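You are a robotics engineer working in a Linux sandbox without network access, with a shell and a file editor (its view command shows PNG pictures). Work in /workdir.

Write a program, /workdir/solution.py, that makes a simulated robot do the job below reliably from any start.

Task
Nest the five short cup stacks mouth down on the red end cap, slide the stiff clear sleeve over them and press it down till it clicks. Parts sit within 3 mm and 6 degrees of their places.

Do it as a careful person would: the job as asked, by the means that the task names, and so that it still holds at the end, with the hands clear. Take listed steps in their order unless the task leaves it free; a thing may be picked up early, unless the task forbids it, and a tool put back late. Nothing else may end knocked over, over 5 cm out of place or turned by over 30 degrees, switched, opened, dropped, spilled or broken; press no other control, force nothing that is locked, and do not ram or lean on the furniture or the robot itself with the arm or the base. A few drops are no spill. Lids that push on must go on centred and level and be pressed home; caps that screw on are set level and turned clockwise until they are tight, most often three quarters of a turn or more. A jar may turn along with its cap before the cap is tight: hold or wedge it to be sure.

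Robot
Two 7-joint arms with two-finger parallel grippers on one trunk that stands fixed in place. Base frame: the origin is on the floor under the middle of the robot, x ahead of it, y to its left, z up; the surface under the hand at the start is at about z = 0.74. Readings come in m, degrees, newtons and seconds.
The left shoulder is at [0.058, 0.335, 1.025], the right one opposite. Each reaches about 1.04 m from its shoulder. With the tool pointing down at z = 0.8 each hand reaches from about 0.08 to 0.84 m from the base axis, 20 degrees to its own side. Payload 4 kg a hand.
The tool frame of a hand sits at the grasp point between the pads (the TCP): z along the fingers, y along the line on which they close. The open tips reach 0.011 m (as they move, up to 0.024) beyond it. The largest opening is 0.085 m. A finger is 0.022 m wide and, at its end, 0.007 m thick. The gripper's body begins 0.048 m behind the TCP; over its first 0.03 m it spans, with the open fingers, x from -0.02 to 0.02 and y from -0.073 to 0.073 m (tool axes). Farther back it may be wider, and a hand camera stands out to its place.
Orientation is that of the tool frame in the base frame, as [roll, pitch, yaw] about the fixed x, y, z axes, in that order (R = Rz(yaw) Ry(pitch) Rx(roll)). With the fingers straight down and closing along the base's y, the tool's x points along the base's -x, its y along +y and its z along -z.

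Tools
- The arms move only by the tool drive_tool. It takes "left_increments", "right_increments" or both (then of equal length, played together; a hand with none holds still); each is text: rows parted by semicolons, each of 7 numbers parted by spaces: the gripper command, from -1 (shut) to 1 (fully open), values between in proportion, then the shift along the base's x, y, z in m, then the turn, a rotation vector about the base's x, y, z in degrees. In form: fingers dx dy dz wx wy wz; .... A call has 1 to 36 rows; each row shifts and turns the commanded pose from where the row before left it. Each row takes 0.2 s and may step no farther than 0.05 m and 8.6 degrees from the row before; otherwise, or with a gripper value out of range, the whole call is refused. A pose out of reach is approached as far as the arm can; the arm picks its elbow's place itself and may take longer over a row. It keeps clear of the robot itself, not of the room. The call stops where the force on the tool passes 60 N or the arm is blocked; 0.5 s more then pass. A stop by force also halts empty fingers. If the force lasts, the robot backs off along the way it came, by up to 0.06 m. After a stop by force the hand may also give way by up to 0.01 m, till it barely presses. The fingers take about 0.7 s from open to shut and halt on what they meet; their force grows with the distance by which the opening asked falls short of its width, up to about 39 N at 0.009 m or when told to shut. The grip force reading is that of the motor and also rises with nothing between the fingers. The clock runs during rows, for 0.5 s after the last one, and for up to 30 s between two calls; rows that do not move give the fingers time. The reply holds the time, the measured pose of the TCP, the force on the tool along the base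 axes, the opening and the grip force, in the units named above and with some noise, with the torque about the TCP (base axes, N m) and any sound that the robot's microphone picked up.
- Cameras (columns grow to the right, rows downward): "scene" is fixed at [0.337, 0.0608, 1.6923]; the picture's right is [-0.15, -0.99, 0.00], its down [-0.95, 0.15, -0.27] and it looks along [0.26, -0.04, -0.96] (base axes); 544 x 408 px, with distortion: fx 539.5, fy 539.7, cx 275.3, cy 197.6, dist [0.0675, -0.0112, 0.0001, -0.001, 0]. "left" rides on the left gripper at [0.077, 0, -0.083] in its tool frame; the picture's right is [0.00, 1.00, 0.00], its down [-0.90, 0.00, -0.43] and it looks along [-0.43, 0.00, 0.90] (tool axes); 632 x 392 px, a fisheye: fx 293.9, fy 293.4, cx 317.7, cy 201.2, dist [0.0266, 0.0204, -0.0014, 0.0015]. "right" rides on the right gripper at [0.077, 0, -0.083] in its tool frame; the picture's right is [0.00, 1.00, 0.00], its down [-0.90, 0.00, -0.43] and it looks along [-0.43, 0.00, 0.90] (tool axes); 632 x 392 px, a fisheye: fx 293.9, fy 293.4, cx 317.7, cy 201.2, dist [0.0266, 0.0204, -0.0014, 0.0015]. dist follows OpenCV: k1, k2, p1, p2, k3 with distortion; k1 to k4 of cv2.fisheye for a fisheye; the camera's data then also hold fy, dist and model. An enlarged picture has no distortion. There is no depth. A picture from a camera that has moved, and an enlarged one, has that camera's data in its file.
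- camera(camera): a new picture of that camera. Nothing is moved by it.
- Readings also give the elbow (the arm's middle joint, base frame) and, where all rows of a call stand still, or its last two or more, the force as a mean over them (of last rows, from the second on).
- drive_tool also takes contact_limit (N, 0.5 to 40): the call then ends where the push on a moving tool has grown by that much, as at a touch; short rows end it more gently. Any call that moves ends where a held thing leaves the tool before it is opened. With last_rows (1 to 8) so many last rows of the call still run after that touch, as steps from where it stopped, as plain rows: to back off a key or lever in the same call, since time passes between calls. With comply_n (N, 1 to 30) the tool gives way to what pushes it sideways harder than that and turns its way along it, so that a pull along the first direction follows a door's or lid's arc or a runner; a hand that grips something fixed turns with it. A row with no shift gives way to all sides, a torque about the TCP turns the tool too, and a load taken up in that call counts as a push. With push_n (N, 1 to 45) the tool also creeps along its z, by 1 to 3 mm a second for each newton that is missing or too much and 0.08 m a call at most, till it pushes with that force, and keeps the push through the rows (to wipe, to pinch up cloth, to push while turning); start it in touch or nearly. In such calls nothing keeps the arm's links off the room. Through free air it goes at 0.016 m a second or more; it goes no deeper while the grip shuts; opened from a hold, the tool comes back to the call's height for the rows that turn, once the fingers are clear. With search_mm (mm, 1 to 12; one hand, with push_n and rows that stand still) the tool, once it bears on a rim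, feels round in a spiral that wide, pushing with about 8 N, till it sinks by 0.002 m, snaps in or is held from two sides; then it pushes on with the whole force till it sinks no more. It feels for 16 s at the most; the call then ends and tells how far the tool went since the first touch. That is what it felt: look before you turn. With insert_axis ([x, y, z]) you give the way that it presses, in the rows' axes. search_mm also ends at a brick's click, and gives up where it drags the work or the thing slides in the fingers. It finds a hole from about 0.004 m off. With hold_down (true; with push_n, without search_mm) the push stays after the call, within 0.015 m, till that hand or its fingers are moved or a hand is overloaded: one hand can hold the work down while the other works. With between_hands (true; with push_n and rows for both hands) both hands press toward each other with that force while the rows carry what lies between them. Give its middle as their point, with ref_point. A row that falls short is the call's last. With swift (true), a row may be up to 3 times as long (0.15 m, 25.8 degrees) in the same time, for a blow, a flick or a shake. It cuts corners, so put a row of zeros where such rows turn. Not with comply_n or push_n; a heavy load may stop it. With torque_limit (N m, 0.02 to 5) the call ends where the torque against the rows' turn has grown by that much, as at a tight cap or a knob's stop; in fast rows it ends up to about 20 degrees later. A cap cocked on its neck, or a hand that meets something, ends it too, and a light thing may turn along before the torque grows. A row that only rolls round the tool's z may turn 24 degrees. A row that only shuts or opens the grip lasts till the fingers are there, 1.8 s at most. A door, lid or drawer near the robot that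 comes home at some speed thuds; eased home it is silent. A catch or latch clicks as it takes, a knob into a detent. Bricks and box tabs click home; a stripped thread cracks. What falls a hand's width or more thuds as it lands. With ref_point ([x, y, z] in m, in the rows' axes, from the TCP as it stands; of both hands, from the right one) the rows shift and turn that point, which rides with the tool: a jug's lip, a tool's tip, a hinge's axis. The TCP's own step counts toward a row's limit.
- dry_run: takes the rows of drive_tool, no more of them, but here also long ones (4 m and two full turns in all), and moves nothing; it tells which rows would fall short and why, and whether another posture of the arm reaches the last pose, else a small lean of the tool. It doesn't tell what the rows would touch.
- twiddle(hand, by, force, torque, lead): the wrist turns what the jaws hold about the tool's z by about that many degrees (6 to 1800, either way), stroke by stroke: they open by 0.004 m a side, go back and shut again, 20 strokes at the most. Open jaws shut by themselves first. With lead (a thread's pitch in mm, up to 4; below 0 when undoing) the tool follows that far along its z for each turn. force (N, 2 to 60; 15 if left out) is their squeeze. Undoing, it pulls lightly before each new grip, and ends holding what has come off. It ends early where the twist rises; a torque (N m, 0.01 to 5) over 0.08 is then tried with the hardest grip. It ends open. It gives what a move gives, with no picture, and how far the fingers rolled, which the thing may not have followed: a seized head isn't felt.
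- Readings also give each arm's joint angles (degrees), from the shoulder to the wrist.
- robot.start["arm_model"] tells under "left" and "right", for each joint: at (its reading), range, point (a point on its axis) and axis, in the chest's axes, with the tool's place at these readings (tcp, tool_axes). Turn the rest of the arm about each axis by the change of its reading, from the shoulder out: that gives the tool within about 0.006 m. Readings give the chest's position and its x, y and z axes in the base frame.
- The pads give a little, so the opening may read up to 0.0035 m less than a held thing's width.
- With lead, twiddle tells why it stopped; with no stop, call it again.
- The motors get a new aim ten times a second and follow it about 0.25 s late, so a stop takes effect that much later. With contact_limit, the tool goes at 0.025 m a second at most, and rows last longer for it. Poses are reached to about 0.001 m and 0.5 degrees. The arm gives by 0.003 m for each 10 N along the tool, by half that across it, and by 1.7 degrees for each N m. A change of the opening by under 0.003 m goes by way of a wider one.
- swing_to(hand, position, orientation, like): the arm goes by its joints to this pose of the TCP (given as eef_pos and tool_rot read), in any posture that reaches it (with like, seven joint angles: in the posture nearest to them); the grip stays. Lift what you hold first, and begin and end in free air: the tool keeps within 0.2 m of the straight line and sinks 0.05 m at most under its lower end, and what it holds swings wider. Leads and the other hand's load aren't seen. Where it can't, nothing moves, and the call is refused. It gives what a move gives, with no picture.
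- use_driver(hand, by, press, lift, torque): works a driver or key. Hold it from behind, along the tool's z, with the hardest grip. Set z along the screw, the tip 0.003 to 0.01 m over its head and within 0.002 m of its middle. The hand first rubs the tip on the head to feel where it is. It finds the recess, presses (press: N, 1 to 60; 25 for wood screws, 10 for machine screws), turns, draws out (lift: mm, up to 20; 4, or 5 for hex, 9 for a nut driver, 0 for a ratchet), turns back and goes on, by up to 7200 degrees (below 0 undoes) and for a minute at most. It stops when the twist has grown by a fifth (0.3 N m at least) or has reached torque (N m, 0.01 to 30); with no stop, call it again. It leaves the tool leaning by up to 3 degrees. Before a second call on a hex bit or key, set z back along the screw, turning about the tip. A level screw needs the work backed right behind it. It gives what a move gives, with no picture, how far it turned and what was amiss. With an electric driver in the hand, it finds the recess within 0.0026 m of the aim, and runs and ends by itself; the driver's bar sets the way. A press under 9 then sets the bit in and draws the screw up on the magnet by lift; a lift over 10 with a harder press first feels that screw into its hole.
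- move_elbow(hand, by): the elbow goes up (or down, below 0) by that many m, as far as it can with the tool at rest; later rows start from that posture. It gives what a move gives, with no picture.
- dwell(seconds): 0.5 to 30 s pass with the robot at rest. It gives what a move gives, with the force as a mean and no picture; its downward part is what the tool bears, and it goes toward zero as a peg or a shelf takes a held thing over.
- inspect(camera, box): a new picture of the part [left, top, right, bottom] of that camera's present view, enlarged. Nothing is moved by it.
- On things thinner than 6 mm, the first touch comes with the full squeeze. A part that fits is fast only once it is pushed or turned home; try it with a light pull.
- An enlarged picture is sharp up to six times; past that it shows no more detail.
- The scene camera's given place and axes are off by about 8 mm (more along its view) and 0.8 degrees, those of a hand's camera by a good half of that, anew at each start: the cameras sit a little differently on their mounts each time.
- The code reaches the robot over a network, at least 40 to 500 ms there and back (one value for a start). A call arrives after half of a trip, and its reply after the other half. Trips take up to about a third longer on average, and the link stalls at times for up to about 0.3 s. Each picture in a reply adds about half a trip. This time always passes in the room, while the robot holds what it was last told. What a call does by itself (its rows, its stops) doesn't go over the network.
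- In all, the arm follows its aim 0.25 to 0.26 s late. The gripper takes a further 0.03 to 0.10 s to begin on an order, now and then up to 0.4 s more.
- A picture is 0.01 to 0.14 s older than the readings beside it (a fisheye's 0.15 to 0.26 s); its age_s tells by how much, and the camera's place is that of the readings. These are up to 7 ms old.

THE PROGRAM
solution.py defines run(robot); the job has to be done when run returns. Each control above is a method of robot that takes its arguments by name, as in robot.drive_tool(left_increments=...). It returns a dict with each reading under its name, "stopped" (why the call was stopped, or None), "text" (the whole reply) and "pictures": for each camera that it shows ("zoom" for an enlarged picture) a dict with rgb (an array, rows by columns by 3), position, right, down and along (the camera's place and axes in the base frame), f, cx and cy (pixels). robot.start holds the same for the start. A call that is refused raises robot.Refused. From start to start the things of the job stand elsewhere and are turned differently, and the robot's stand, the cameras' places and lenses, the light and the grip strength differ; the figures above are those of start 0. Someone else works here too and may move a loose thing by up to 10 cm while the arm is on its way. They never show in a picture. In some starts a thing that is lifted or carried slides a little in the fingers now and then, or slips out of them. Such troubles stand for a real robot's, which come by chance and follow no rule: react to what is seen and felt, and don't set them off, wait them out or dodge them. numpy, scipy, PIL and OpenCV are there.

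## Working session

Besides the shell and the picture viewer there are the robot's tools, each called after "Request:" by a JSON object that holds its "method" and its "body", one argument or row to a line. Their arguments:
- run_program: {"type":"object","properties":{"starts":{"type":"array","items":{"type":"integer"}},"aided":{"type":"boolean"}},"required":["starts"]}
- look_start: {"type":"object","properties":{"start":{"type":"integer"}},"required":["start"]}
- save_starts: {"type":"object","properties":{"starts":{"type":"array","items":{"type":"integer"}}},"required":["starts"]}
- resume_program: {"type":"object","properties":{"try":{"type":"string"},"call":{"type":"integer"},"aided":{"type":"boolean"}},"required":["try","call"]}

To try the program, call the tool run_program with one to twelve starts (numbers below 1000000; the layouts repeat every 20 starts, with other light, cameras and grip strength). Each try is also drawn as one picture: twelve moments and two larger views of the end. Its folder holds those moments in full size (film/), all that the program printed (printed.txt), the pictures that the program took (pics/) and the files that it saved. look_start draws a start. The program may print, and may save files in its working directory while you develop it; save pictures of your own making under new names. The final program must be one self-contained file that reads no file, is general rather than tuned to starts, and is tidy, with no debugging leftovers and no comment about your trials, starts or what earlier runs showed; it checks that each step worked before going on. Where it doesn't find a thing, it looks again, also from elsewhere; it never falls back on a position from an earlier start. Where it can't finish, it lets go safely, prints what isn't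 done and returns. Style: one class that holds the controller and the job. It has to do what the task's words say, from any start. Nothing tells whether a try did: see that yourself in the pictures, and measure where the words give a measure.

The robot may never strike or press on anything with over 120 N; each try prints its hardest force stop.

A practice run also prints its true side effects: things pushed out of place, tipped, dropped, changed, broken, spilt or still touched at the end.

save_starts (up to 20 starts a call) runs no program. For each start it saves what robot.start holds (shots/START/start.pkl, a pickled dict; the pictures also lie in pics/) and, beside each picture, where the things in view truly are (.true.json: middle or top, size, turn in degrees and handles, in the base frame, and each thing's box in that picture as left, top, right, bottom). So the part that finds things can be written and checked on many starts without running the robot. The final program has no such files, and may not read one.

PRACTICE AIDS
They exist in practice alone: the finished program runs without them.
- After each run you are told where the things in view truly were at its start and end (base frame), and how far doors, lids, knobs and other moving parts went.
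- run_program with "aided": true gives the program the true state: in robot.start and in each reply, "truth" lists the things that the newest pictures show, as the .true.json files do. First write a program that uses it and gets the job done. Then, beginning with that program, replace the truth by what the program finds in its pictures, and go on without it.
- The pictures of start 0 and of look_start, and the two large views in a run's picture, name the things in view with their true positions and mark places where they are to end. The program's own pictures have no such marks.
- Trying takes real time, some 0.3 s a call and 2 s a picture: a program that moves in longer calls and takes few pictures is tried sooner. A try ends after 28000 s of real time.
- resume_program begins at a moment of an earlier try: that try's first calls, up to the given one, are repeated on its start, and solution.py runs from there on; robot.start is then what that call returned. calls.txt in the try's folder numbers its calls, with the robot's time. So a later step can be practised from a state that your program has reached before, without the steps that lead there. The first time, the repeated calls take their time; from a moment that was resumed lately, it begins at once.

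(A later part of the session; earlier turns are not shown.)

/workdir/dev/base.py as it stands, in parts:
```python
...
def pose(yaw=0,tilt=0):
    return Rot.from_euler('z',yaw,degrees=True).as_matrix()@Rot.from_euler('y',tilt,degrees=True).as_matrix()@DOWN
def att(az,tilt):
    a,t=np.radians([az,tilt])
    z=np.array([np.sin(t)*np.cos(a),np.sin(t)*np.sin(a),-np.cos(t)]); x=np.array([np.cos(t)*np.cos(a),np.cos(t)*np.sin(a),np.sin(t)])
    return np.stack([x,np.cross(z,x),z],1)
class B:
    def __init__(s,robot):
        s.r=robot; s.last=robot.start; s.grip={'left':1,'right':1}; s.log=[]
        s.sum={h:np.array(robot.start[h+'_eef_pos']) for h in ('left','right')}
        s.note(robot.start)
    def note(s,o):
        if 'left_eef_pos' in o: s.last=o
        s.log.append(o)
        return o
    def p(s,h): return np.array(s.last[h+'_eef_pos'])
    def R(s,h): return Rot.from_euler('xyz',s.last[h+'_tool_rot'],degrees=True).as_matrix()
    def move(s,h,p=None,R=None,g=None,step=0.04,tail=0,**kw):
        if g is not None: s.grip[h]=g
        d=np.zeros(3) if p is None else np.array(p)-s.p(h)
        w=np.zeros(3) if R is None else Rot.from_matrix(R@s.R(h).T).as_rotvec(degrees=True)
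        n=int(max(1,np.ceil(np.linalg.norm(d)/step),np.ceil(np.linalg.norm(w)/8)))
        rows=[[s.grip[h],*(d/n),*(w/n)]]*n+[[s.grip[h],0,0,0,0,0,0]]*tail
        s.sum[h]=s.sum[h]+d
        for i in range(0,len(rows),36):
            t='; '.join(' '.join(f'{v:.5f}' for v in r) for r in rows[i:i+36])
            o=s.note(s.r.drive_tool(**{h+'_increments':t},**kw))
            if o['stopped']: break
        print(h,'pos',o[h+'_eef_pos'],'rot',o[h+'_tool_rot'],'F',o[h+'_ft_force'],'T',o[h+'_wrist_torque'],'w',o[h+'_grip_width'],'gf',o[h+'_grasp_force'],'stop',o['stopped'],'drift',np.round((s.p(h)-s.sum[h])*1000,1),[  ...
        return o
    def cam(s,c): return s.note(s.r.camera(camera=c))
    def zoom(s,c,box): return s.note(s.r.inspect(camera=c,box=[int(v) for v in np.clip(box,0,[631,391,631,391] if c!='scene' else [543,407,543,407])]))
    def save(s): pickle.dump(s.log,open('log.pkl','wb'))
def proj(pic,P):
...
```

Request:
{"method": "run_program", "body": {
  "starts": [1,5,7,8,9,10,12,13],
  "aided": true
}}

```text
start 1: the program ran to its end; ended at 250 s after 156 calls; force stops 0; side effects: none; picture: runs/006_start1/film.png
truly, at the start (base frame, m): five-cup stack middle [0.564, 0.273, 0.773], turned -15.0 degrees; five-cup stack middle [0.586, 0.378, 0.773], turned 68.0 degrees; five-cup stack middle [0.731, 0.2, 0.773], turned -29.0 degrees; five-cup stack middle [0.675, 0.407, 0.773], turned -91.0 degrees; five-cup stack middle [0.614, 0.128, 0.773], turned 29.0 degrees; stiff clear sleeve middle [0.727, -0.112, 0.819], turned -141.0 degrees; red sleeve end cap middle [0.72, 0.085, 0.756], turned -90.0 degrees; red scrap tray middle [0.435, 0.59, 0.751], turned -90.0 degrees
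truly, at the end (base frame, m): five-cup stack middle [0.72, 0.086, 0.869], turned -119.0 degrees; stiff clear sleeve middle [0.72, 0.085, 0.831], turned -127.0 degrees; red sleeve end cap middle [0.72, 0.085, 0.756], turned -91.0 degrees; sleeving leaflet middle [0.913, 0.111, 0.873], turned -88.0 degrees; red scrap tray middle [0.435, 0.59, 0.751], turned -90.0 degrees
.  -1. -16.] tilt 1 w 0.0413 gf 5.4 z [0.855, 0.923] tcp z 0.905
   above t 110.2 rel [ -1.  -0. -15.] tilt 0 w 0.0413 gf 5.7 z [0.848, 0.915] tcp z 0.8973
   down t 114.4 rel [  1.   1. -15.] tilt 0 w 0.0416 gf 6.4 z [0.798, 0.865] tcp z 0.8473
   left t 118.6 rel [  1.  -0. -70.] tilt 0 w 0.0654 gf 0.0 z [0.794, 0.861] tcp z 0.8965
cup 3 left
MOVED at 0.8500000000000001 [0.586 0.378] {'name': 'five-cup stack', 'centre': [0.568, 0.455, 0.773], 'size': [0.05, 0.05, 0.067], 'yaw': 69.0, 'tilt': 0, 'foot_top_z': [0.74, 0.807]} 129.2
   grip t 147.5 rel [ -0.  -0. -16.] tilt 0 w 0.0408 gf 5.2 z [0.74, 0.807] tcp z 0.79
   lift t 150.7 rel [ -0.  -0. -17.] tilt 1 w 0.0408 gf 5.8 z [0.875, 0.943] tcp z 0.9259
   over t 156.8 rel [  0.  -1. -17.] tilt 1 w 0.0408 gf 5.7 z [0.874, 0.942] tcp z 0.925
   above t 158.7 rel [  0.  -0. -16.] tilt 1 w 0.0408 gf 5.7 z [0.869, 0.937] tcp z 0.919
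   down t 163.2 rel [ -0.   0. -16.] tilt 1 w 0.0413 gf 6.8 z [0.82, 0.887] tcp z 0.8693
   left t 167.4 rel [ -2.   1. -72.] tilt 0 w 0.0663 gf 0.0 z [0.815, 0.882] tcp z 0.9199
cup 4 left
   grip t 185.7 rel [  0.   0. -17.] tilt 0 w 0.0412 gf 5.1 z [0.74, 0.807] tcp z 0.7902
   lift t 189.1 rel [ -0.   0. -17.] tilt 0 w 0.0412 gf 4.7 z [0.896, 0.963] tcp z 0.9462
   over t 194.4 rel [  0.  -0. -16.] tilt 0 w 0.0412 gf 5.4 z [0.897, 0.964] tcp z 0.9472
   above t 196.3 rel [ -0.  -0. -18.] tilt 0 w 0.0412 gf 5.0 z [0.89, 0.957] tcp z 0.9407
   down t 200.6 rel [  1.   0. -16.] tilt 0 w 0.0415 gf 6.6 z [0.839, 0.907] tcp z 0.8889
   left t 205.0 rel [ -0.   2. -70.] tilt 0 w 0.0654 gf 0.1 z [0.836, 0.903] tcp z 0.939
sleeve
   grip t 225.8 rel [  0.   0. -58.] tilt 0 w 0.0562 gf 12.0 z [0.74, 0.898] tcp z 0.8766
   lift t 229.3 rel [ -0.   0. -57.] tilt 0 w 0.0562 gf 11.6 z [0.91, 1.069] tcp z 1.0471
   over t 233.3 rel [  0.   0. -57.] tilt 1 w 0.0562 gf 12.2 z [0.915, 1.074] tcp z 1.0516
   above t 235.5 rel [  0.  -0. -57.] tilt 0 w 0.0562 gf 12.3 z [0.909, 1.068] tcp z 1.0458
right pos [0.7206, 0.0856, 0.8888] rot [179.9, -42.2, 32.4] F [0.1, 0.2, 1.4] T [0.02, -0.09, -0.01] w 0.0562 gf 12.3 stop stopped in row 34 (right hand): the force on the tool changed by as much as was asked; the commanded pose now lies on the row's line, as far along as the tool got drift [0.  0.8 9.6] [('heard', 'snap')]
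   down t 244.3 rel [ -1.   0. -58.] tilt 1 w 0.0562 gf 12.3 z [0.752, 0.911] tcp z 0.8888
   left t 248.7 rel [  -1.   -1. -108.] tilt 0 w 0.0851 gf 0.0 z [0.752, 0.91] tcp z 0.9387

start 5: the program ran to its end; ended at 64 s after 47 calls; force stops 0; side effects: none; picture: runs/006_start5/film.png
truly, at the start (base frame, m): five-cup stack middle [0.545, 0.121, 0.773], turned -4.0 degrees; five-cup stack middle [0.657, 0.187, 0.773], turned -139.0 degrees; five-cup stack middle [0.554, -0.035, 0.773], turned 30.0 degrees; five-cup stack middle [0.653, 0.088, 0.773], turned -167.0 degrees; five-cup stack middle [0.552, -0.296, 0.773], turned 141.0 degrees; stiff clear sleeve middle [0.669, -0.219, 0.819], turned 50.0 degrees; blue hose plug middle [0.495, -0.607, 0.748], turned -180.0 degrees; red hose plug middle [0.415, -0.612, 0.748], turned -180.0 degrees; yellow hose plug middle [0.335, -0.602, 0.748], turned -180.0 degrees; red sleeve end cap middle [0.67, -0.065, 0.756], turned -90.0 degrees
truly, at the end (base frame, m): five-cup stack middle [0.545, 0.121, 0.773], turned -4.0 degrees; five-cup stack middle [0.657, 0.187, 0.773], turned -139.0 degrees; five-cup stack middle [0.67, -0.065, 0.785], turned 33.0 degrees; five-cup stack middle [0.654, 0.077, 0.773], turned -167.0 degrees; five-cup stack middle [0.552, -0.296, 0.773], turned 141.0 degrees; stiff clear sleeve middle [0.669, -0.219, 0.819], turned 50.0 degrees; red sleeve end cap middle [0.67, -0.064, 0.756], turned -90.0 degrees; sleeving leaflet middle [0.851, -0.124, 0.873], turned -89.0 degrees; yellow hose plug middle [0.335, -0.602, 0.748], turned -180.0 degrees; red hose plug middle [0.415, -0.612, 0.748], turned -180.0 degrees; blue hose plug middle [0.495, -0.607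, 0.748], turned -180.0 degrees
cup 0 left
   grip t 29.7 rel [  0.  -0. -16.] tilt 1 w 0.0403 gf 6.9 z [0.74, 0.807] tcp z 0.79
   lift t 32.0 rel [  1.  -0. -16.] tilt 1 w 0.0403 gf 6.8 z [0.825, 0.893] tcp z 0.8754
   over t 34.6 rel [  0.   1. -17.] tilt 1 w 0.0403 gf 6.8 z [0.823, 0.891] tcp z 0.8735
   above t 37.6 rel [  0.  -2. -15.] tilt 1 w 0.0403 gf 6.7 z [0.773, 0.84] tcp z 0.8225
   down t 40.3 rel [  1.   0. -16.] tilt 1 w 0.041 gf 8.3 z [0.752, 0.82] tcp z 0.8017
   left t 43.9 rel [ -0.   2. -66.] tilt 0 w 0.0664 gf 0.1 z [0.752, 0.819] tcp z 0.8505
cup 1 left
   grip t 57.1 rel [ -1.  -0. -17.] tilt 0 w 0.0403 gf 6.0 z [0.74, 0.807] tcp z 0.7903
   lift t 59.4 rel [ -1.  -0. -17.] tilt 1 w 0.0403 gf 6.2 z [0.832, 0.899] tcp z 0.8823
left pos [0.6616, -0.0087, 0.8836] rot [179.9, -38.0, -29.0] F [-0.6, -1.2, 0.2] T [0.09, -0.07, 0.06] w 0.0381 gf 0.0 stop stopped in row 7 (left hand): the held thing left the tool; the commanded pose is now the measured one drift [-7.2 56.4 -0.4] [('heard', 'thud')]
   over t 62.0 rel [ 35.  45. -99.] tilt 0 w 0.0381 gf 0.0 z [0.752, 0.819] tcp z 0.8836
LOST [([0.545, 0.121, 0.773], 0), ([0.657, 0.187, 0.773], 0), ([0.67, -0.065, 0.785], 0), ([0.654, 0.077, 0.773], 0), ([0.552, -0.296, 0.773], 0)]

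start 7: the program ran to its end; ended at 101 s after 99 calls; force stops 0; side effects: none; picture: runs/006_start7/film.png
truly, at the start (base frame, m): five-cup stack middle [0.539, 0.208, 0.773], turned 76.0 degrees; five-cup stack middle [0.696, 0.346, 0.773], turned 75.0 degrees; five-cup stack middle [0.639, 0.144, 0.773], turned -81.0 degrees; five-cup stack middle [0.717, 0.249, 0.773], turned 96.0 degrees; five-cup stack middle [0.556, -0.211, 0.773], turned -87.0 degrees; stiff clear sleeve middle [0.672, -0.186, 0.819], turned -79.0 degrees; red sleeve end cap middle [0.67, 0.035, 0.756], turned -90.0 degrees; sleeving leaflet middle [0.874, 0.035, 0.873], turned -90.0 degrees; red scrap tray middle [0.385, 0.54, 0.751], turned -90.0 degrees
truly, at the end (base frame, m): five-cup stack middle [0.671, 0.034, 0.806], turned 67.0 degrees; five-cup stack middle [0.696, 0.346, 0.773], turned 75.0 degrees; five-cup stack middle [0.67, 0.034, 0.785], turned -91.0 degrees; five-cup stack middle [0.671, 0.034, 0.827], turned 75.0 degrees; five-cup stack middle [0.61, -0.107, 0.773], turned -81.0 degrees; stiff clear sleeve middle [0.672, -0.186, 0.819], turned -79.0 degrees; red sleeve end cap middle [0.67, 0.035, 0.756], turned -90.0 degrees; sleeving leaflet middle [0.874, 0.035, 0.873], turned -90.0 degrees; red scrap tray middle [0.385, 0.54, 0.751], turned -90.0 degrees
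ip t 21.2 rel [  0.   0. -16.] tilt 0 w 0.04 gf 6.5 z [0.74, 0.807] tcp z 0.7899
   lift t 23.6 rel [  0.  -0. -16.] tilt 0 w 0.04 gf 6.4 z [0.823, 0.891] tcp z 0.8733
   over t 25.6 rel [  0.  -0. -16.] tilt 0 w 0.04 gf 6.5 z [0.825, 0.892] tcp z 0.8751
   above t 27.8 rel [ -0.  -1. -16.] tilt 0 w 0.04 gf 6.5 z [0.774, 0.841] tcp z 0.8234
   down t 29.5 rel [  0.   0. -16.] tilt 0 w 0.0411 gf 7.4 z [0.752, 0.819] tcp z 0.8019
   left t 32.4 rel [  1.   0. -66.] tilt 0 w 0.0664 gf 0.0 z [0.752, 0.819] tcp z 0.8514
cup 1 left
   grip t 43.0 rel [  2.  -0. -15.] tilt 0 w 0.0404 gf 7.5 z [0.74, 0.807] tcp z 0.7886
   lift t 44.8 rel [  1.   0. -14.] tilt 0 w 0.0407 gf 7.5 z [0.835, 0.902] tcp z 0.8835
   over t 47.7 rel [  2.  -0. -15.] tilt 0 w 0.0407 gf 7.3 z [0.837, 0.904] tcp z 0.8853
   above t 48.6 rel [  1.   0. -16.] tilt 0 w 0.0403 gf 7.2 z [0.829, 0.896] tcp z 0.8776
   down t 51.7 rel [  1.   0. -15.] tilt 1 w 0.0407 gf 7.6 z [0.782, 0.85] tcp z 0.8305
   left t 54.5 rel [ -1.  -0. -75.] tilt 0 w 0.0662 gf 0.0 z [0.773, 0.84] tcp z 0.8813
cup 2 left
MOVED at 0.8500000000000001 [0.717 0.249] {'name': 'five-cup stack', 'centre': [0.663, 0.264, 0.773], 'size': [0.05, 0.05, 0.067], 'yaw': 101.0, 'tilt': 0, 'foot_top_z': [0.74, 0.807]} 59.8
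   grip t 69.2 rel [  1.   0. -16.] tilt 0 w 0.0403 gf 6.7 z [0.74, 0.807] tcp z 0.7899
   lift t 71.1 rel [  1.  -0. -16.] tilt 0 w 0.0403 gf 7.0 z [0.857, 0.924] tcp z 0.9065
   over t 74.2 rel [  0.   0. -17.] tilt 1 w 0.0403 gf 6.9 z [0.854, 0.922] tcp z 0.9046
   above t 75.1 rel [  0.  -0. -16.] tilt 0 w 0.0403 gf 6.9 z [0.848, 0.916] tcp z 0.8981
   down t 78.3 rel [  0.   0. -16.] tilt 1 w 0.0415 gf 10.9 z [0.8, 0.868] tcp z 0.8495
   left t 80.9 rel [  2.   1. -71.] tilt 0 w 0.0666 gf 0.0 z [0.794, 0.861] tcp z 0.8983
cup 3 right
   grip t 95.3 rel [  1.   0. -16.] tilt 1 w 0.0401 gf 7.0 z [0.74, 0.807] tcp z 0.7903
   lift t 97.8 rel [  1.  -1. -17.] tilt 1 w 0.0401 gf 7.3 z [0.914, 0.982] tcp z 0.9646
right pos [0.6382, -0.029, 0.9641] rot [179.9, -38.3, 27.1] F [0.2, 0.2, -1.0] T [-0.04, -0.03, -0.05] w 0.0379 gf 0.0 stop stopped in row 12 (right hand): the held thing left the tool; the commanded pose is now the measured one drift [-30.8 -63.8  -0. ] [('heard', 'thud')]
   over t 100.8 rel [  58.  -41. -137.] tilt 0 w 0.0379 gf 0.0 z [0.794, 0.861] tcp z 0.9641
LOST [([0.671, 0.034, 0.806], 0), ([0.696, 0.346, 0.773], 0), ([0.67, 0.034, 0.785], 0), ([0.671, 0.034, 0.827], 0), ([0.61, -0.107, 0.773], 0)]

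start 8: the program ran to its end; ended at 228 s after 141 calls; force stops 0; side effects: none; picture: runs/006_start8/film.png
truly, at the start (base frame, m): five-cup stack middle [0.569, 0.146, 0.773], turned 41.0 degrees; five-cup stack middle [0.674, 0.244, 0.773], turned -174.0 degrees; five-cup stack middle [0.671, 0.089, 0.773], turned 142.0 degrees; five-cup stack middle [0.768, 0.212, 0.773], turned 45.0 degrees; five-cup stack middle [0.586, -0.055, 0.773], turned -10.0 degrees; stiff clear sleeve middle [0.609, -0.136, 0.819], turned 173.0 degrees; red scrap tray middle [0.435, 0.44, 0.751], turned -90.0 degrees; brass cone nut middle [0.435, 0.56, 0.861], turned -90.0 degrees; nylon pilot cone middle [0.435, 0.56, 0.835], turned -90.0 degrees; new curling die middle [0.435, 0.56, 0.81], turned -90.0 degrees; red sleeve end cap middle [0.72, -0.065, 0.756], turned -90.0 degrees; sleeving leaflet middle [0.889, -0.11, 0.873], turned -91.0 degrees
truly, at the end (base frame, m): five-cup stack middle [0.72, -0.065, 0.827], turned 36.0 degrees; five-cup stack middle [0.721, -0.064, 0.869], turned 157.0 degrees; five-cup stack middle [0.72, -0.064, 0.806], turned 134.0 degrees; five-cup stack middle [0.72, -0.065, 0.848], turned 29.0 degrees; five-cup stack middle [0.72, -0.065, 0.785], turned -9.0 degrees; stiff clear sleeve middle [0.72, -0.065, 0.831], turned 176.0 degrees; red sleeve end cap middle [0.72, -0.065, 0.756], turned -91.0 degrees; sleeving leaflet middle [0.889, -0.11, 0.873], turned -91.0 degrees; red scrap tray middle [0.435, 0.44, 0.751], turned -90.0 degrees; brass cone nut middle [0.435, 0.56, 0.861], turned -90.0 degrees; curling punch leaflet middle [0.703, 0.6, 0.873], turned -90.0 degrees
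-0.  -0. -16.] tilt 0 w 0.0406 gf 6.2 z [0.74, 0.807] tcp z 0.7904
   lift t 98.2 rel [  0.   0. -16.] tilt 0 w 0.0406 gf 6.0 z [0.854, 0.921] tcp z 0.9042
   over t 103.4 rel [ -0.  -0. -16.] tilt 1 w 0.0406 gf 6.2 z [0.857, 0.925] tcp z 0.9075
   above t 105.3 rel [ -1.   0. -17.] tilt 0 w 0.0406 gf 6.0 z [0.847, 0.914] tcp z 0.8969
   down t 109.4 rel [  1.   0. -17.] tilt 0 w 0.0411 gf 9.7 z [0.799, 0.866] tcp z 0.8488
   left t 113.5 rel [  1.   0. -73.] tilt 0 w 0.0662 gf 0.0 z [0.794, 0.861] tcp z 0.9001
cup 3 left
   grip t 130.9 rel [ -0.   0. -16.] tilt 1 w 0.0401 gf 7.3 z [0.74, 0.807] tcp z 0.7897
   lift t 134.0 rel [  0.   1. -16.] tilt 0 w 0.0401 gf 7.4 z [0.877, 0.944] tcp z 0.9264
   over t 138.9 rel [ -0.   0. -16.] tilt 1 w 0.0401 gf 7.3 z [0.876, 0.944] tcp z 0.926
   above t 140.8 rel [ -0.   0. -15.] tilt 0 w 0.0401 gf 7.7 z [0.87, 0.937] tcp z 0.9195
   down t 145.0 rel [ -0.   0. -15.] tilt 1 w 0.0412 gf 10.2 z [0.82, 0.888] tcp z 0.8685
   left t 149.2 rel [ -0.  -0. -71.] tilt 0 w 0.0666 gf 0.2 z [0.815, 0.882] tcp z 0.9189
cup 4 left
   grip t 165.5 rel [  1.   0. -17.] tilt 0 w 0.0408 gf 6.2 z [0.74, 0.807] tcp z 0.7908
   lift t 169.6 rel [  1.  -0. -17.] tilt 1 w 0.0408 gf 5.6 z [0.894, 0.962] tcp z 0.9453
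   over t 175.2 rel [  0.  -0. -17.] tilt 0 w 0.0408 gf 5.2 z [0.898, 0.965] tcp z 0.9495
   above t 177.2 rel [  0.  -0. -18.] tilt 0 w 0.0408 gf 5.5 z [0.888, 0.956] tcp z 0.9399
   down t 181.4 rel [  2.   0. -17.] tilt 1 w 0.0411 gf 7.5 z [0.843, 0.91] tcp z 0.8928
   left t 186.5 rel [  2.  -0. -74.] tilt 0 w 0.0659 gf 0.0 z [0.836, 0.903] tcp z 0.9427
sleeve
   grip t 205.0 rel [  0.   0. -57.] tilt 0 w 0.0563 gf 21.5 z [0.74, 0.898] tcp z 0.8758
   lift t 208.8 rel [ -0.   0. -57.] tilt 0 w 0.0563 gf 21.8 z [0.913, 1.072] tcp z 1.0492
   over t 212.0 rel [ -0.  -0. -56.] tilt 0 w 0.0563 gf 21.8 z [0.915, 1.073] tcp z 1.0504
   above t 213.9 rel [  0.  -1. -56.] tilt 1 w 0.0563 gf 21.8 z [0.908, 1.067] tcp z 1.0441
right pos [0.7203, -0.0652, 0.8878] rot [180.0, -42.0, 22.2] F [0.0, -1.6, 1.8] T [-0.06, 0.01, -0.02] w 0.0563 gf 21.6 stop stopped in row 33 (right hand): the force on the tool changed by as much as was asked; the commanded pose now lies on the row's line, as far along as the tool got drift [-0.6 -0.5  6.6] [('heard', 'snap')]
   down t 222.5 rel [ -0.  -0. -57.] tilt 0 w 0.0563 gf 21.6 z [0.752, 0.91] tcp z 0.8878
   left t 226.7 rel [   1.   -0. -106.] tilt 0 w 0.0851 gf 0.1 z [0.752, 0.91] tcp z 0.9369

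start 9: the program ran to its end; ended at 192 s after 151 calls; force stops 0; side effects: none; picture: runs/006_start9/film.png
truly, at the start (base frame, m): five-cup stack middle [0.565, -0.003, 0.773], turned -173.0 degrees; five-cup stack middle [0.524, 0.11, 0.773], turned -136.0 degrees; five-cup stack middle [0.635, 0.071, 0.773], turned 6.0 degrees; five-cup stack middle [0.58, 0.227, 0.773], turned -92.0 degrees; five-cup stack middle [0.529, -0.094, 0.773], turned -54.0 degrees; stiff clear sleeve middle [0.652, -0.224, 0.819], turned -127.0 degrees; red sleeve end cap middle [0.67, -0.065, 0.756], turned -90.0 degrees
truly, at the end (base frame, m): five-cup stack middle [0.669, -0.065, 0.785], turned -174.0 degrees; five-cup stack middle [0.669, -0.066, 0.848], turned -136.0 degrees; five-cup stack middle [0.669, -0.066, 0.806], turned -2.0 degrees; five-cup stack middle [0.669, -0.066, 0.869], turned -113.0 degrees; five-cup stack middle [0.669, -0.066, 0.827], turned -39.0 degrees; stiff clear sleeve middle [0.669, -0.065, 0.832], turned -113.0 degrees; red sleeve end cap middle [0.67, -0.065, 0.756], turned -91.0 degrees; sleeving leaflet middle [0.874, -0.065, 0.873], turned -90.0 degrees; red scrap tray middle [0.385, 0.44, 0.751], turned -90.0 degrees; nylon pilot cone middle [0.385, 0.56, 0.835], turned -90.0 degrees; new curling die middle [0.385, 0.56, 0.81], turned -90.0 degrees; curling punch leaflet middle [0.654, 0.6, 0.873], turned -90.0 degrees
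 0.04 gf 6.4 z [0.835, 0.902] tcp z 0.8847
   above t 62.3 rel [  0.   0. -16.] tilt 1 w 0.04 gf 6.1 z [0.827, 0.894] tcp z 0.8769
   down t 66.2 rel [ -0.  -0. -16.] tilt 0 w 0.0413 gf 12.4 z [0.776, 0.843] tcp z 0.8261
   left t 69.6 rel [  1.   1. -71.] tilt 0 w 0.0666 gf 0.0 z [0.773, 0.84] tcp z 0.8766
cup 2 left
   grip t 84.5 rel [  1.   0. -16.] tilt 0 w 0.04 gf 8.0 z [0.74, 0.807] tcp z 0.7902
   lift t 87.0 rel [  1.  -0. -17.] tilt 0 w 0.04 gf 8.2 z [0.854, 0.921] tcp z 0.9038
   over t 89.9 rel [  0.  -0. -16.] tilt 0 w 0.04 gf 7.6 z [0.854, 0.921] tcp z 0.9041
   above t 91.3 rel [  1.  -0. -17.] tilt 0 w 0.04 gf 7.9 z [0.849, 0.916] tcp z 0.899
   down t 95.0 rel [  1.  -0. -16.] tilt 1 w 0.0407 gf 10.2 z [0.802, 0.87] tcp z 0.8522
   left t 98.4 rel [ -1.  -0. -75.] tilt 0 w 0.066 gf 0.0 z [0.794, 0.861] tcp z 0.9022
cup 3 left
   grip t 112.7 rel [  1.   0. -17.] tilt 0 w 0.0398 gf 8.2 z [0.74, 0.807] tcp z 0.7904
   lift t 115.4 rel [  2.   0. -17.] tilt 1 w 0.0405 gf 8.9 z [0.875, 0.943] tcp z 0.9263
   over t 119.1 rel [  1.  -0. -16.] tilt 1 w 0.0405 gf 8.9 z [0.875, 0.943] tcp z 0.9251
   above t 120.6 rel [  1.  -1. -17.] tilt 1 w 0.0405 gf 8.4 z [0.868, 0.936] tcp z 0.9186
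   down t 124.5 rel [  1.  -0. -16.] tilt 1 w 0.0413 gf 11.8 z [0.821, 0.889] tcp z 0.8706
   left t 128.2 rel [  0.   1. -73.] tilt 0 w 0.0663 gf 0.1 z [0.815, 0.882] tcp z 0.9212
cup 4 left
   grip t 142.6 rel [  0.  -0. -17.] tilt 0 w 0.0402 gf 8.6 z [0.74, 0.807] tcp z 0.7896
   lift t 145.5 rel [  1.  -0. -16.] tilt 0 w 0.0399 gf 9.0 z [0.896, 0.963] tcp z 0.9459
   over t 150.1 rel [ -0.  -1. -15.] tilt 1 w 0.0399 gf 7.9 z [0.898, 0.965] tcp z 0.9475
   above t 151.7 rel [  0.   0. -17.] tilt 1 w 0.0399 gf 7.5 z [0.89, 0.957] tcp z 0.9405
   down t 155.5 rel [ -0.   0. -16.] tilt 1 w 0.0416 gf 11.8 z [0.841, 0.909] tcp z 0.8912
   left t 159.1 rel [ -1.   0. -71.] tilt 0 w 0.0662 gf 0.0 z [0.836, 0.903] tcp z 0.9401
sleeve
   grip t 176.6 rel [  0.   0. -56.] tilt 0 w 0.0564 gf 25.4 z [0.74, 0.898] tcp z 0.8754
   lift t 179.6 rel [  0.   0. -57.] tilt 0 w 0.0564 gf 25.5 z [0.914, 1.072] tcp z 1.05
   over t 182.5 rel [  1.  -0. -57.] tilt 0 w 0.0564 gf 25.3 z [0.914, 1.073] tcp z 1.0497
   above t 184.0 rel [  1.   0. -56.] tilt 0 w 0.0564 gf 25.6 z [0.909, 1.068] tcp z 1.0454
   down t 188.1 rel [ -1.   0. -56.] tilt 1 w 0.0564 gf 25.2 z [0.852, 1.012] tcp z 0.9881
   left t 191.8 rel [  -2.    1. -205.] tilt 0 w 0.0853 gf 0.1 z [0.753, 0.911] tcp z 1.0373

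start 10: the program ran to its end; ended at 157 s after 148 calls; force stops 0; side effects: none; picture: runs/006_start10/film.png
truly, at the start (base frame, m): five-cup stack middle [0.546, 0.119, 0.773], turned -173.0 degrees; five-cup stack middle [0.545, 0.241, 0.773], turned -32.0 degrees; five-cup stack middle [0.666, 0.164, 0.773], turned 165.0 degrees; five-cup stack middle [0.631, 0.237, 0.773], turned -93.0 degrees; five-cup stack middle [0.58, 0.026, 0.773], turned 22.0 degrees; stiff clear sleeve middle [0.614, -0.104, 0.819], turned -94.0 degrees; red sleeve end cap middle [0.67, 0.035, 0.756], turned -90.0 degrees; red scrap tray middle [0.385, 0.54, 0.751], turned -90.0 degrees
truly, at the end (base frame, m): five-cup stack middle [0.671, 0.036, 0.869], turned -47.0 degrees; five-cup stack middle [0.671, 0.035, 0.785], turned 26.0 degrees; stiff clear sleeve middle [0.67, 0.035, 0.831], turned -86.0 degrees; red sleeve end cap middle [0.67, 0.035, 0.756], turned -91.0 degrees; sleeving leaflet middle [0.859, 0.059, 0.873], turned -92.0 degrees; red scrap tray middle [0.385, 0.54, 0.751], turned -90.0 degrees
rip t 70.8 rel [ -0.   0. -18.] tilt 0 w 0.0398 gf 6.5 z [0.74, 0.807] tcp z 0.7912
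   lift t 72.7 rel [ -0.   1. -18.] tilt 0 w 0.0398 gf 6.5 z [0.853, 0.92] tcp z 0.9047
   over t 75.0 rel [ -0.   0. -18.] tilt 0 w 0.0398 gf 6.6 z [0.853, 0.92] tcp z 0.9038
   above t 75.9 rel [ -0.   1. -18.] tilt 0 w 0.0398 gf 6.4 z [0.847, 0.914] tcp z 0.8981
   down t 79.3 rel [  0.   0. -17.] tilt 0 w 0.0413 gf 13.3 z [0.796, 0.863] tcp z 0.8472
   left t 81.8 rel [ -0.   0. -70.] tilt 0 w 0.0662 gf 0.1 z [0.794, 0.861] tcp z 0.8968
cup 3 left
   grip t 92.2 rel [  0.   0. -17.] tilt 0 w 0.0404 gf 7.0 z [0.74, 0.807] tcp z 0.7907
   lift t 94.2 rel [ -0.  -0. -17.] tilt 0 w 0.0404 gf 7.1 z [0.874, 0.941] tcp z 0.9248
   over t 97.8 rel [  0.   0. -17.] tilt 0 w 0.0404 gf 7.3 z [0.876, 0.943] tcp z 0.9264
   above t 98.7 rel [ -0.   1. -18.] tilt 0 w 0.0404 gf 7.1 z [0.869, 0.936] tcp z 0.9196
   down t 101.8 rel [ -0.  -0. -17.] tilt 1 w 0.0408 gf 9.3 z [0.82, 0.888] tcp z 0.871
   left t 105.1 rel [  0.   1. -72.] tilt 0 w 0.0661 gf 0.1 z [0.815, 0.882] tcp z 0.9202
cup 4 left
   grip t 114.9 rel [  1.   0. -16.] tilt 0 w 0.0405 gf 7.5 z [0.74, 0.807] tcp z 0.79
   lift t 117.2 rel [  2.  -0. -17.] tilt 1 w 0.0405 gf 7.6 z [0.896, 0.964] tcp z 0.9466
   over t 120.4 rel [  2.  -0. -17.] tilt 1 w 0.0405 gf 8.3 z [0.898, 0.965] tcp z 0.9482
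   above t 122.0 rel [  2.  -0. -17.] tilt 1 w 0.0405 gf 8.3 z [0.89, 0.958] tcp z 0.941
   down t 124.4 rel [  1.   0. -16.] tilt 2 w 0.0405 gf 8.3 z [0.858, 0.928] tcp z 0.9091
   left t 127.5 rel [ -1.  -1. -91.] tilt 0 w 0.0655 gf 0.0 z [0.836, 0.903] tcp z 0.96
sleeve
   grip t 140.6 rel [ -0.  -1. -55.] tilt 0 w 0.0566 gf 26.1 z [0.74, 0.898] tcp z 0.8743
   lift t 143.0 rel [  0.  -0. -55.] tilt 0 w 0.0566 gf 26.0 z [0.917, 1.075] tcp z 1.0513
   over t 145.4 rel [ -0.   0. -56.] tilt 0 w 0.0566 gf 26.0 z [0.913, 1.072] tcp z 1.0475
   above t 146.2 rel [ -0.   0. -56.] tilt 0 w 0.0566 gf 25.7 z [0.911, 1.07] tcp z 1.0456
right pos [0.6702, 0.0355, 0.8864] rot [179.9, -42.0, 31.1] F [0.5, -0.9, 0.6] T [-0.02, 0.08, 0.02] w 0.0566 gf 26.4 stop stopped in row 34 (right hand): the force on the tool changed by as much as was asked; the commanded pose now lies on the row's line, as far along as the tool got drift [-0.3  0.7  5.5] [('heard', 'snap')]
   down t 154.0 rel [  0.  -1. -55.] tilt 0 w 0.0566 gf 26.4 z [0.752, 0.91] tcp z 0.8864
   left t 156.8 rel [  -0.    1. -105.] tilt 0 w 0.0852 gf 0.2 z [0.752, 0.91] tcp z 0.9356

start 12: the program ran to its end; ended at 165 s after 151 calls; force stops 0; side effects: none; picture: runs/006_start12/film.png
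truly, at the start (base frame, m): five-cup stack middle [0.569, 0.14, 0.773], turned 156.0 degrees; five-cup stack middle [0.634, 0.315, 0.773], turned 15.0 degrees; five-cup stack middle [0.709, 0.123, 0.773], turned 62.0 degrees; five-cup stack middle [0.718, 0.307, 0.773], turned -120.0 degrees; five-cup stack middle [0.625, -0.153, 0.773], turned -93.0 degrees; stiff clear sleeve middle [0.727, -0.314, 0.819], turned 18.0 degrees; red scrap tray middle [0.435, 0.49, 0.751], turned -90.0 degrees; red sleeve end cap middle [0.72, -0.015, 0.756], turned -90.0 degrees; brass cone nut middle [0.435, 0.61, 0.861], turned -90.0 degrees; nylon pilot cone middle [0.435, 0.61, 0.835], turned -90.0 degrees; blue hose plug middle [0.545, -0.557, 0.748], turned -180.0 degrees; red hose plug middle [0.465, -0.562, 0.748], turned -180.0 degrees; new curling die middle [0.435, 0.61, 0.81], turned -90.0 degrees; yellow hose plug middle [0.385, -0.552, 0.748], turned -180.0 degrees
truly, at the end (base frame, m): five-cup stack middle [0.719, -0.014, 0.827], turned 154.0 degrees; five-cup stack middle [0.719, -0.014, 0.869], turned -11.0 degrees; five-cup stack middle [0.719, -0.015, 0.785], turned 50.0 degrees; five-cup stack middle [0.719, -0.014, 0.848], turned -139.0 degrees; five-cup stack middle [0.719, -0.014, 0.806], turned -79.0 degrees; stiff clear sleeve middle [0.72, -0.015, 0.832], turned 42.0 degrees; sleeving leaflet middle [0.9, -0.008, 0.873], turned -90.0 degrees; red sleeve end cap middle [0.72, -0.015, 0.756], turned -90.0 degrees; red scrap tray middle [0.435, 0.49, 0.751], turned -90.0 degrees; nylon pilot cone middle [0.435, 0.61, 0.835], turned -90.0 degrees; new curling die middle [0.435, 0.61, 0.81], turned -90.0 degrees; curling punch leaflet middle [0.703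, 0.65, 0.873], turned -90.0 degrees
 0.0403 gf 5.4 z [0.912, 0.98] tcp z 0.9629
   above t 56.7 rel [ -2.  -1. -17.] tilt 2 w 0.0401 gf 4.7 z [0.826, 0.894] tcp z 0.8771
   down t 59.9 rel [ -2.  -0. -17.] tilt 1 w 0.0406 gf 8.6 z [0.776, 0.844] tcp z 0.8266
   left t 62.9 rel [ -0.  -0. -72.] tilt 0 w 0.0664 gf 0.1 z [0.773, 0.84] tcp z 0.8785
cup 2 left
   grip t 76.7 rel [  1.   0. -17.] tilt 0 w 0.0404 gf 6.3 z [0.74, 0.807] tcp z 0.7906
   lift t 78.5 rel [  1.  -0. -17.] tilt 0 w 0.0404 gf 5.9 z [0.856, 0.923] tcp z 0.9069
   over t 81.5 rel [ -1.  -1. -19.] tilt 1 w 0.04 gf 4.7 z [0.85, 0.918] tcp z 0.9026
   above t 82.4 rel [ -1.   1. -18.] tilt 1 w 0.04 gf 4.4 z [0.845, 0.912] tcp z 0.8973
   down t 85.5 rel [ -1.  -1. -19.] tilt 1 w 0.0404 gf 6.9 z [0.797, 0.865] tcp z 0.8498
   left t 88.2 rel [ -2.   1. -74.] tilt 0 w 0.066 gf 0.0 z [0.794, 0.861] tcp z 0.9008
cup 3 left
   grip t 99.8 rel [  1.  -0. -17.] tilt 0 w 0.0403 gf 6.8 z [0.74, 0.807] tcp z 0.791
   lift t 101.9 rel [  1.   0. -18.] tilt 0 w 0.0403 gf 6.8 z [0.874, 0.941] tcp z 0.9247
   over t 106.0 rel [  1.   1. -18.] tilt 1 w 0.0403 gf 6.4 z [0.876, 0.943] tcp z 0.927
   above t 106.8 rel [  1.   0. -18.] tilt 1 w 0.0403 gf 7.0 z [0.868, 0.935] tcp z 0.919
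   down t 110.0 rel [  1.  -0. -17.] tilt 1 w 0.0417 gf 11.3 z [0.819, 0.887] tcp z 0.8698
   left t 112.9 rel [ -0.   0. -73.] tilt 0 w 0.0666 gf 0.0 z [0.815, 0.882] tcp z 0.9209
cup 4 left
   grip t 124.0 rel [ -1.   0. -17.] tilt 0 w 0.0399 gf 7.2 z [0.74, 0.807] tcp z 0.7902
   lift t 127.0 rel [ -1.  -0. -17.] tilt 0 w 0.0399 gf 6.8 z [0.897, 0.963] tcp z 0.9469
   over t 132.1 rel [ -2.  -0. -17.] tilt 0 w 0.0399 gf 6.8 z [0.899, 0.966] tcp z 0.9487
   above t 132.9 rel [ -1.  -0. -17.] tilt 0 w 0.0399 gf 6.7 z [0.89, 0.957] tcp z 0.94
   down t 136.1 rel [ -1.   0. -16.] tilt 0 w 0.0412 gf 10.9 z [0.841, 0.908] tcp z 0.8912
   left t 138.8 rel [ -2.  -0. -72.] tilt 0 w 0.0663 gf 0.1 z [0.836, 0.903] tcp z 0.9409
sleeve
   grip t 151.1 rel [  0.   0. -57.] tilt 0 w 0.0563 gf 20.7 z [0.74, 0.898] tcp z 0.8764
   lift t 153.6 rel [ -0.  -0. -58.] tilt 0 w 0.0563 gf 20.0 z [0.913, 1.072] tcp z 1.0497
   over t 157.2 rel [ -0.  -0. -58.] tilt 0 w 0.0563 gf 20.3 z [0.912, 1.071] tcp z 1.0498
   above t 158.9 rel [  0.   0. -57.] tilt 0 w 0.0563 gf 20.2 z [0.91, 1.069] tcp z 1.047
   down t 162.5 rel [ -0.  -0. -57.] tilt 0 w 0.0563 gf 20.6 z [0.853, 1.011] tcp z 0.9889
   left t 165.4 rel [   1.   -2. -208.] tilt 0 w 0.0852 gf 0.0 z [0.753, 0.911] tcp z 1.0398

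start 13: the program ran to its end; ended at 223 s after 147 calls; force stops 0; side effects: none; picture: runs/006_start13/film.png
truly, at the start (base frame, m): five-cup stack middle [0.518, 0.038, 0.773], turned -22.0 degrees; five-cup stack middle [0.654, 0.191, 0.773], turned -160.0 degrees; five-cup stack middle [0.652, 0.023, 0.773], turned 133.0 degrees; five-cup stack middle [0.691, 0.106, 0.773], turned 17.0 degrees; five-cup stack middle [0.583, -0.182, 0.773], turned -56.0 degrees; stiff clear sleeve middle [0.675, -0.349, 0.819], turned 38.0 degrees; red scrap tray middle [0.385, 0.39, 0.751], turned -90.0 degrees; red sleeve end cap middle [0.67, -0.115, 0.756], turned -90.0 degrees; brass cone nut middle [0.385, 0.51, 0.861], turned -90.0 degrees
truly, at the end (base frame, m): five-cup stack middle [0.671, -0.116, 0.869], turned 174.0 degrees; stiff clear sleeve middle [0.67, -0.115, 0.831], turned 59.0 degrees; red sleeve end cap middle [0.67, -0.115, 0.756], turned -91.0 degrees; sleeving leaflet middle [0.85, -0.104, 0.873], turned -90.0 degrees; red scrap tray middle [0.385, 0.39, 0.751], turned -90.0 degrees; curling punch leaflet middle [0.653, 0.55, 0.873], turned -90.0 degrees
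l [  0.  -0. -17.] tilt 0 w 0.0405 gf 6.4 z [0.74, 0.807] tcp z 0.7902
   lift t 99.6 rel [  0.   1. -17.] tilt 0 w 0.0405 gf 6.9 z [0.855, 0.922] tcp z 0.9053
   over t 103.4 rel [  0.  -0. -17.] tilt 0 w 0.0405 gf 6.4 z [0.855, 0.921] tcp z 0.9047
   above t 105.2 rel [  0.  -1. -17.] tilt 1 w 0.0405 gf 6.8 z [0.848, 0.915] tcp z 0.8977
   down t 109.3 rel [ -0.  -0. -16.] tilt 1 w 0.0411 gf 12.7 z [0.799, 0.867] tcp z 0.8492
   left t 113.4 rel [ -0.  -0. -71.] tilt 0 w 0.066 gf 0.1 z [0.794, 0.861] tcp z 0.8984
cup 3 left
   grip t 128.4 rel [ -1.  -1. -16.] tilt 0 w 0.0402 gf 7.0 z [0.74, 0.807] tcp z 0.7902
   lift t 131.4 rel [ -1.  -0. -16.] tilt 1 w 0.0402 gf 7.0 z [0.875, 0.943] tcp z 0.9255
   over t 135.3 rel [ -0.   0. -17.] tilt 0 w 0.0402 gf 7.2 z [0.875, 0.942] tcp z 0.9247
   above t 137.2 rel [ -0.  -0. -17.] tilt 0 w 0.0402 gf 6.7 z [0.869, 0.936] tcp z 0.9194
   down t 141.3 rel [  0.  -0. -16.] tilt 1 w 0.0412 gf 12.1 z [0.819, 0.886] tcp z 0.8679
   left t 145.2 rel [ -0.  -0. -71.] tilt 0 w 0.0661 gf 0.0 z [0.815, 0.882] tcp z 0.9189
cup 4 left
   grip t 162.8 rel [ -1.  -0. -18.] tilt 0 w 0.0402 gf 6.1 z [0.74, 0.807] tcp z 0.791
   lift t 165.9 rel [ -0.  -0. -18.] tilt 1 w 0.0402 gf 5.7 z [0.894, 0.962] tcp z 0.9462
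   over t 170.8 rel [ -1.  -0. -18.] tilt 0 w 0.0402 gf 5.9 z [0.896, 0.963] tcp z 0.9472
   above t 172.6 rel [ -1.  -1. -17.] tilt 1 w 0.0402 gf 6.1 z [0.889, 0.956] tcp z 0.94
   down t 176.7 rel [ -1.  -0. -17.] tilt 1 w 0.0414 gf 12.4 z [0.839, 0.907] tcp z 0.8898
   left t 181.1 rel [ -1.  -0. -72.] tilt 0 w 0.0662 gf 0.1 z [0.836, 0.903] tcp z 0.9405
sleeve
   grip t 199.0 rel [ -0.  -0. -56.] tilt 0 w 0.0563 gf 26.2 z [0.74, 0.898] tcp z 0.8749
   lift t 202.5 rel [ -0.   0. -56.] tilt 0 w 0.0563 gf 25.7 z [0.915, 1.073] tcp z 1.0501
   over t 206.5 rel [ -1.  -1. -56.] tilt 0 w 0.0563 gf 25.4 z [0.915, 1.073] tcp z 1.0504
   above t 209.5 rel [ -0.  -0. -54.] tilt 0 w 0.0563 gf 25.8 z [0.911, 1.069] tcp z 1.0445
right pos [0.6705, -0.1146, 0.887] rot [180.0, -42.1, 19.9] F [1.2, -0.9, 1.3] T [0.02, -0.03, 0.02] w 0.0563 gf 26.1 stop stopped in row 33 (right hand): the force on the tool changed by as much as was asked; the commanded pose now lies on the row's line, as far along as the tool got drift [0.3 1.8 9.2] [('heard', 'snap')]
   down t 217.8 rel [ -1.   0. -56.] tilt 0 w 0.0563 gf 26.1 z [0.752, 0.91] tcp z 0.887
   left t 221.9 rel [  -0.   -1. -106.] tilt 0 w 0.0851 gf 0.1 z [0.752, 0.91] tcp z 0.9371
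```

```bash
cd /workdir; sed -e "s/^        print(h,'pos'/        if s.verbose or o['stopped']: print(h,'pos'/" -e "s/^class B:/class B:\n    verbose=False/" dev/base.py > solution.py; cat >> solution.py <<'EOF'
def run(robot):
    b=B(robot)
    def z(c,pic,P,size,tag):
        u,v=proj(pic,P)[0]; half=size/np.linalg.norm(P-pic['position'])*pic['f']
        if half<u<632-half and half<v<392-half:
            o=b.zoom(c,[u-half,v-half,u+half,v+half]); o['tag']=tag; o['hand']=c; o['P']=P
    def wide(c,tag):
        o=b.cam(c); o['tag']=tag; o['hand']=c; return o['pictures'][c]
    T=robot.start['truth']
    cups=[np.array(t['centre']) for t in T if 'five' in t['name']]
    cap=[np.array(t['centre']) for t in T if 'end cap' in t['name']][0]
    sl=[np.array(t['centre']) for t in T if 'clear' in t['name']][0]
    def az(h,p):
        d=p[:2]-np.array([0.058,0.335 if h=='left' else -0.335]); return np.degrees(np.arctan2(d[1],d[0]))
    S={'left':1,'right':-1}
    for h,s in S.items():
        b.move(h,[0.45,0.27*s,1.06],pose(90*s)); b.move(h,None,att(0,0)); b.move(h,[0.55,0.25*s,1.06],att(0,25),tail=2)
    for h in S: wide(h,'first')
    for h,s in S.items():
        o='right' if h=='left' else 'left'
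        b.move(o,[0.38,-0.36*s,1.08],att(0,15))
        for da,t,back,side,zz in ((0,25,0.08,0,1.0),(45,35,0.06,0.03,0.97),(-45,35,0.06,-0.03,0.97),(0,55,0.0,0,0.97),(0,5,0.2,0,0.97)):
            a=az(h,cap)+da; R=att(a,t); u=np.array([np.cos(np.radians(a)),np.sin(np.radians(a)),0])
            p=cap-u*back+np.array([-u[1],u[0],0])*side; p[2]=zz
            b.move(h,p,R,tail=2); pic=wide(h,'calib'); z(h,pic,cap,0.055,'cap')
        for y in ((0.25,0.03) if h=='left' else (-0.2,)):
            b.move(h,[cap[0]-0.09,cap[1]+y,1.05],att(0,25),tail=2); pic=wide(h,'survey')
            for c in cups:
                if abs(c[1]-cap[1]-y)<0.15: z(h,pic,c,0.06,'cup')
            if abs(sl[1]-cap[1]-y)<0.2: z(h,pic,sl+[0,0,0.04],0.09,'sleeve')
    b.save()
    if robot.start['left_eef_pos'][0]==0.4925 or 1:
        import io,contextlib
        f=open('extra.txt','w')
        h='right'; a=az(h,cap); R=att(a,40)
        b.move(h,[*cap[:2],1.06],R)
        m=R.T@np.array([0,0,-0.135])
        for k in range(14):
            e=(b.p(h)+b.R(h)@m-cap)[:2]; print(k,np.round(e*1000,1),b.last[h+'_tool_rot'],b.last[h+'_joint angles'],file=f)
            b.move(h,b.p(h)+[-e[0]*0.8,-e[1]*0.8,-0.012],step=0.005,contact_limit=4)
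        print(robot.dry_run(right_increments='1 0.1 0 0.1 0 0 0; 1 0.2 0 0 0 0 0'),file=f)
        print(robot.dry_run(right_increments='1 0.0 0 0.1 0 0 0'),file=f)
        f.close()
EOF
```

```text
(no output)
```

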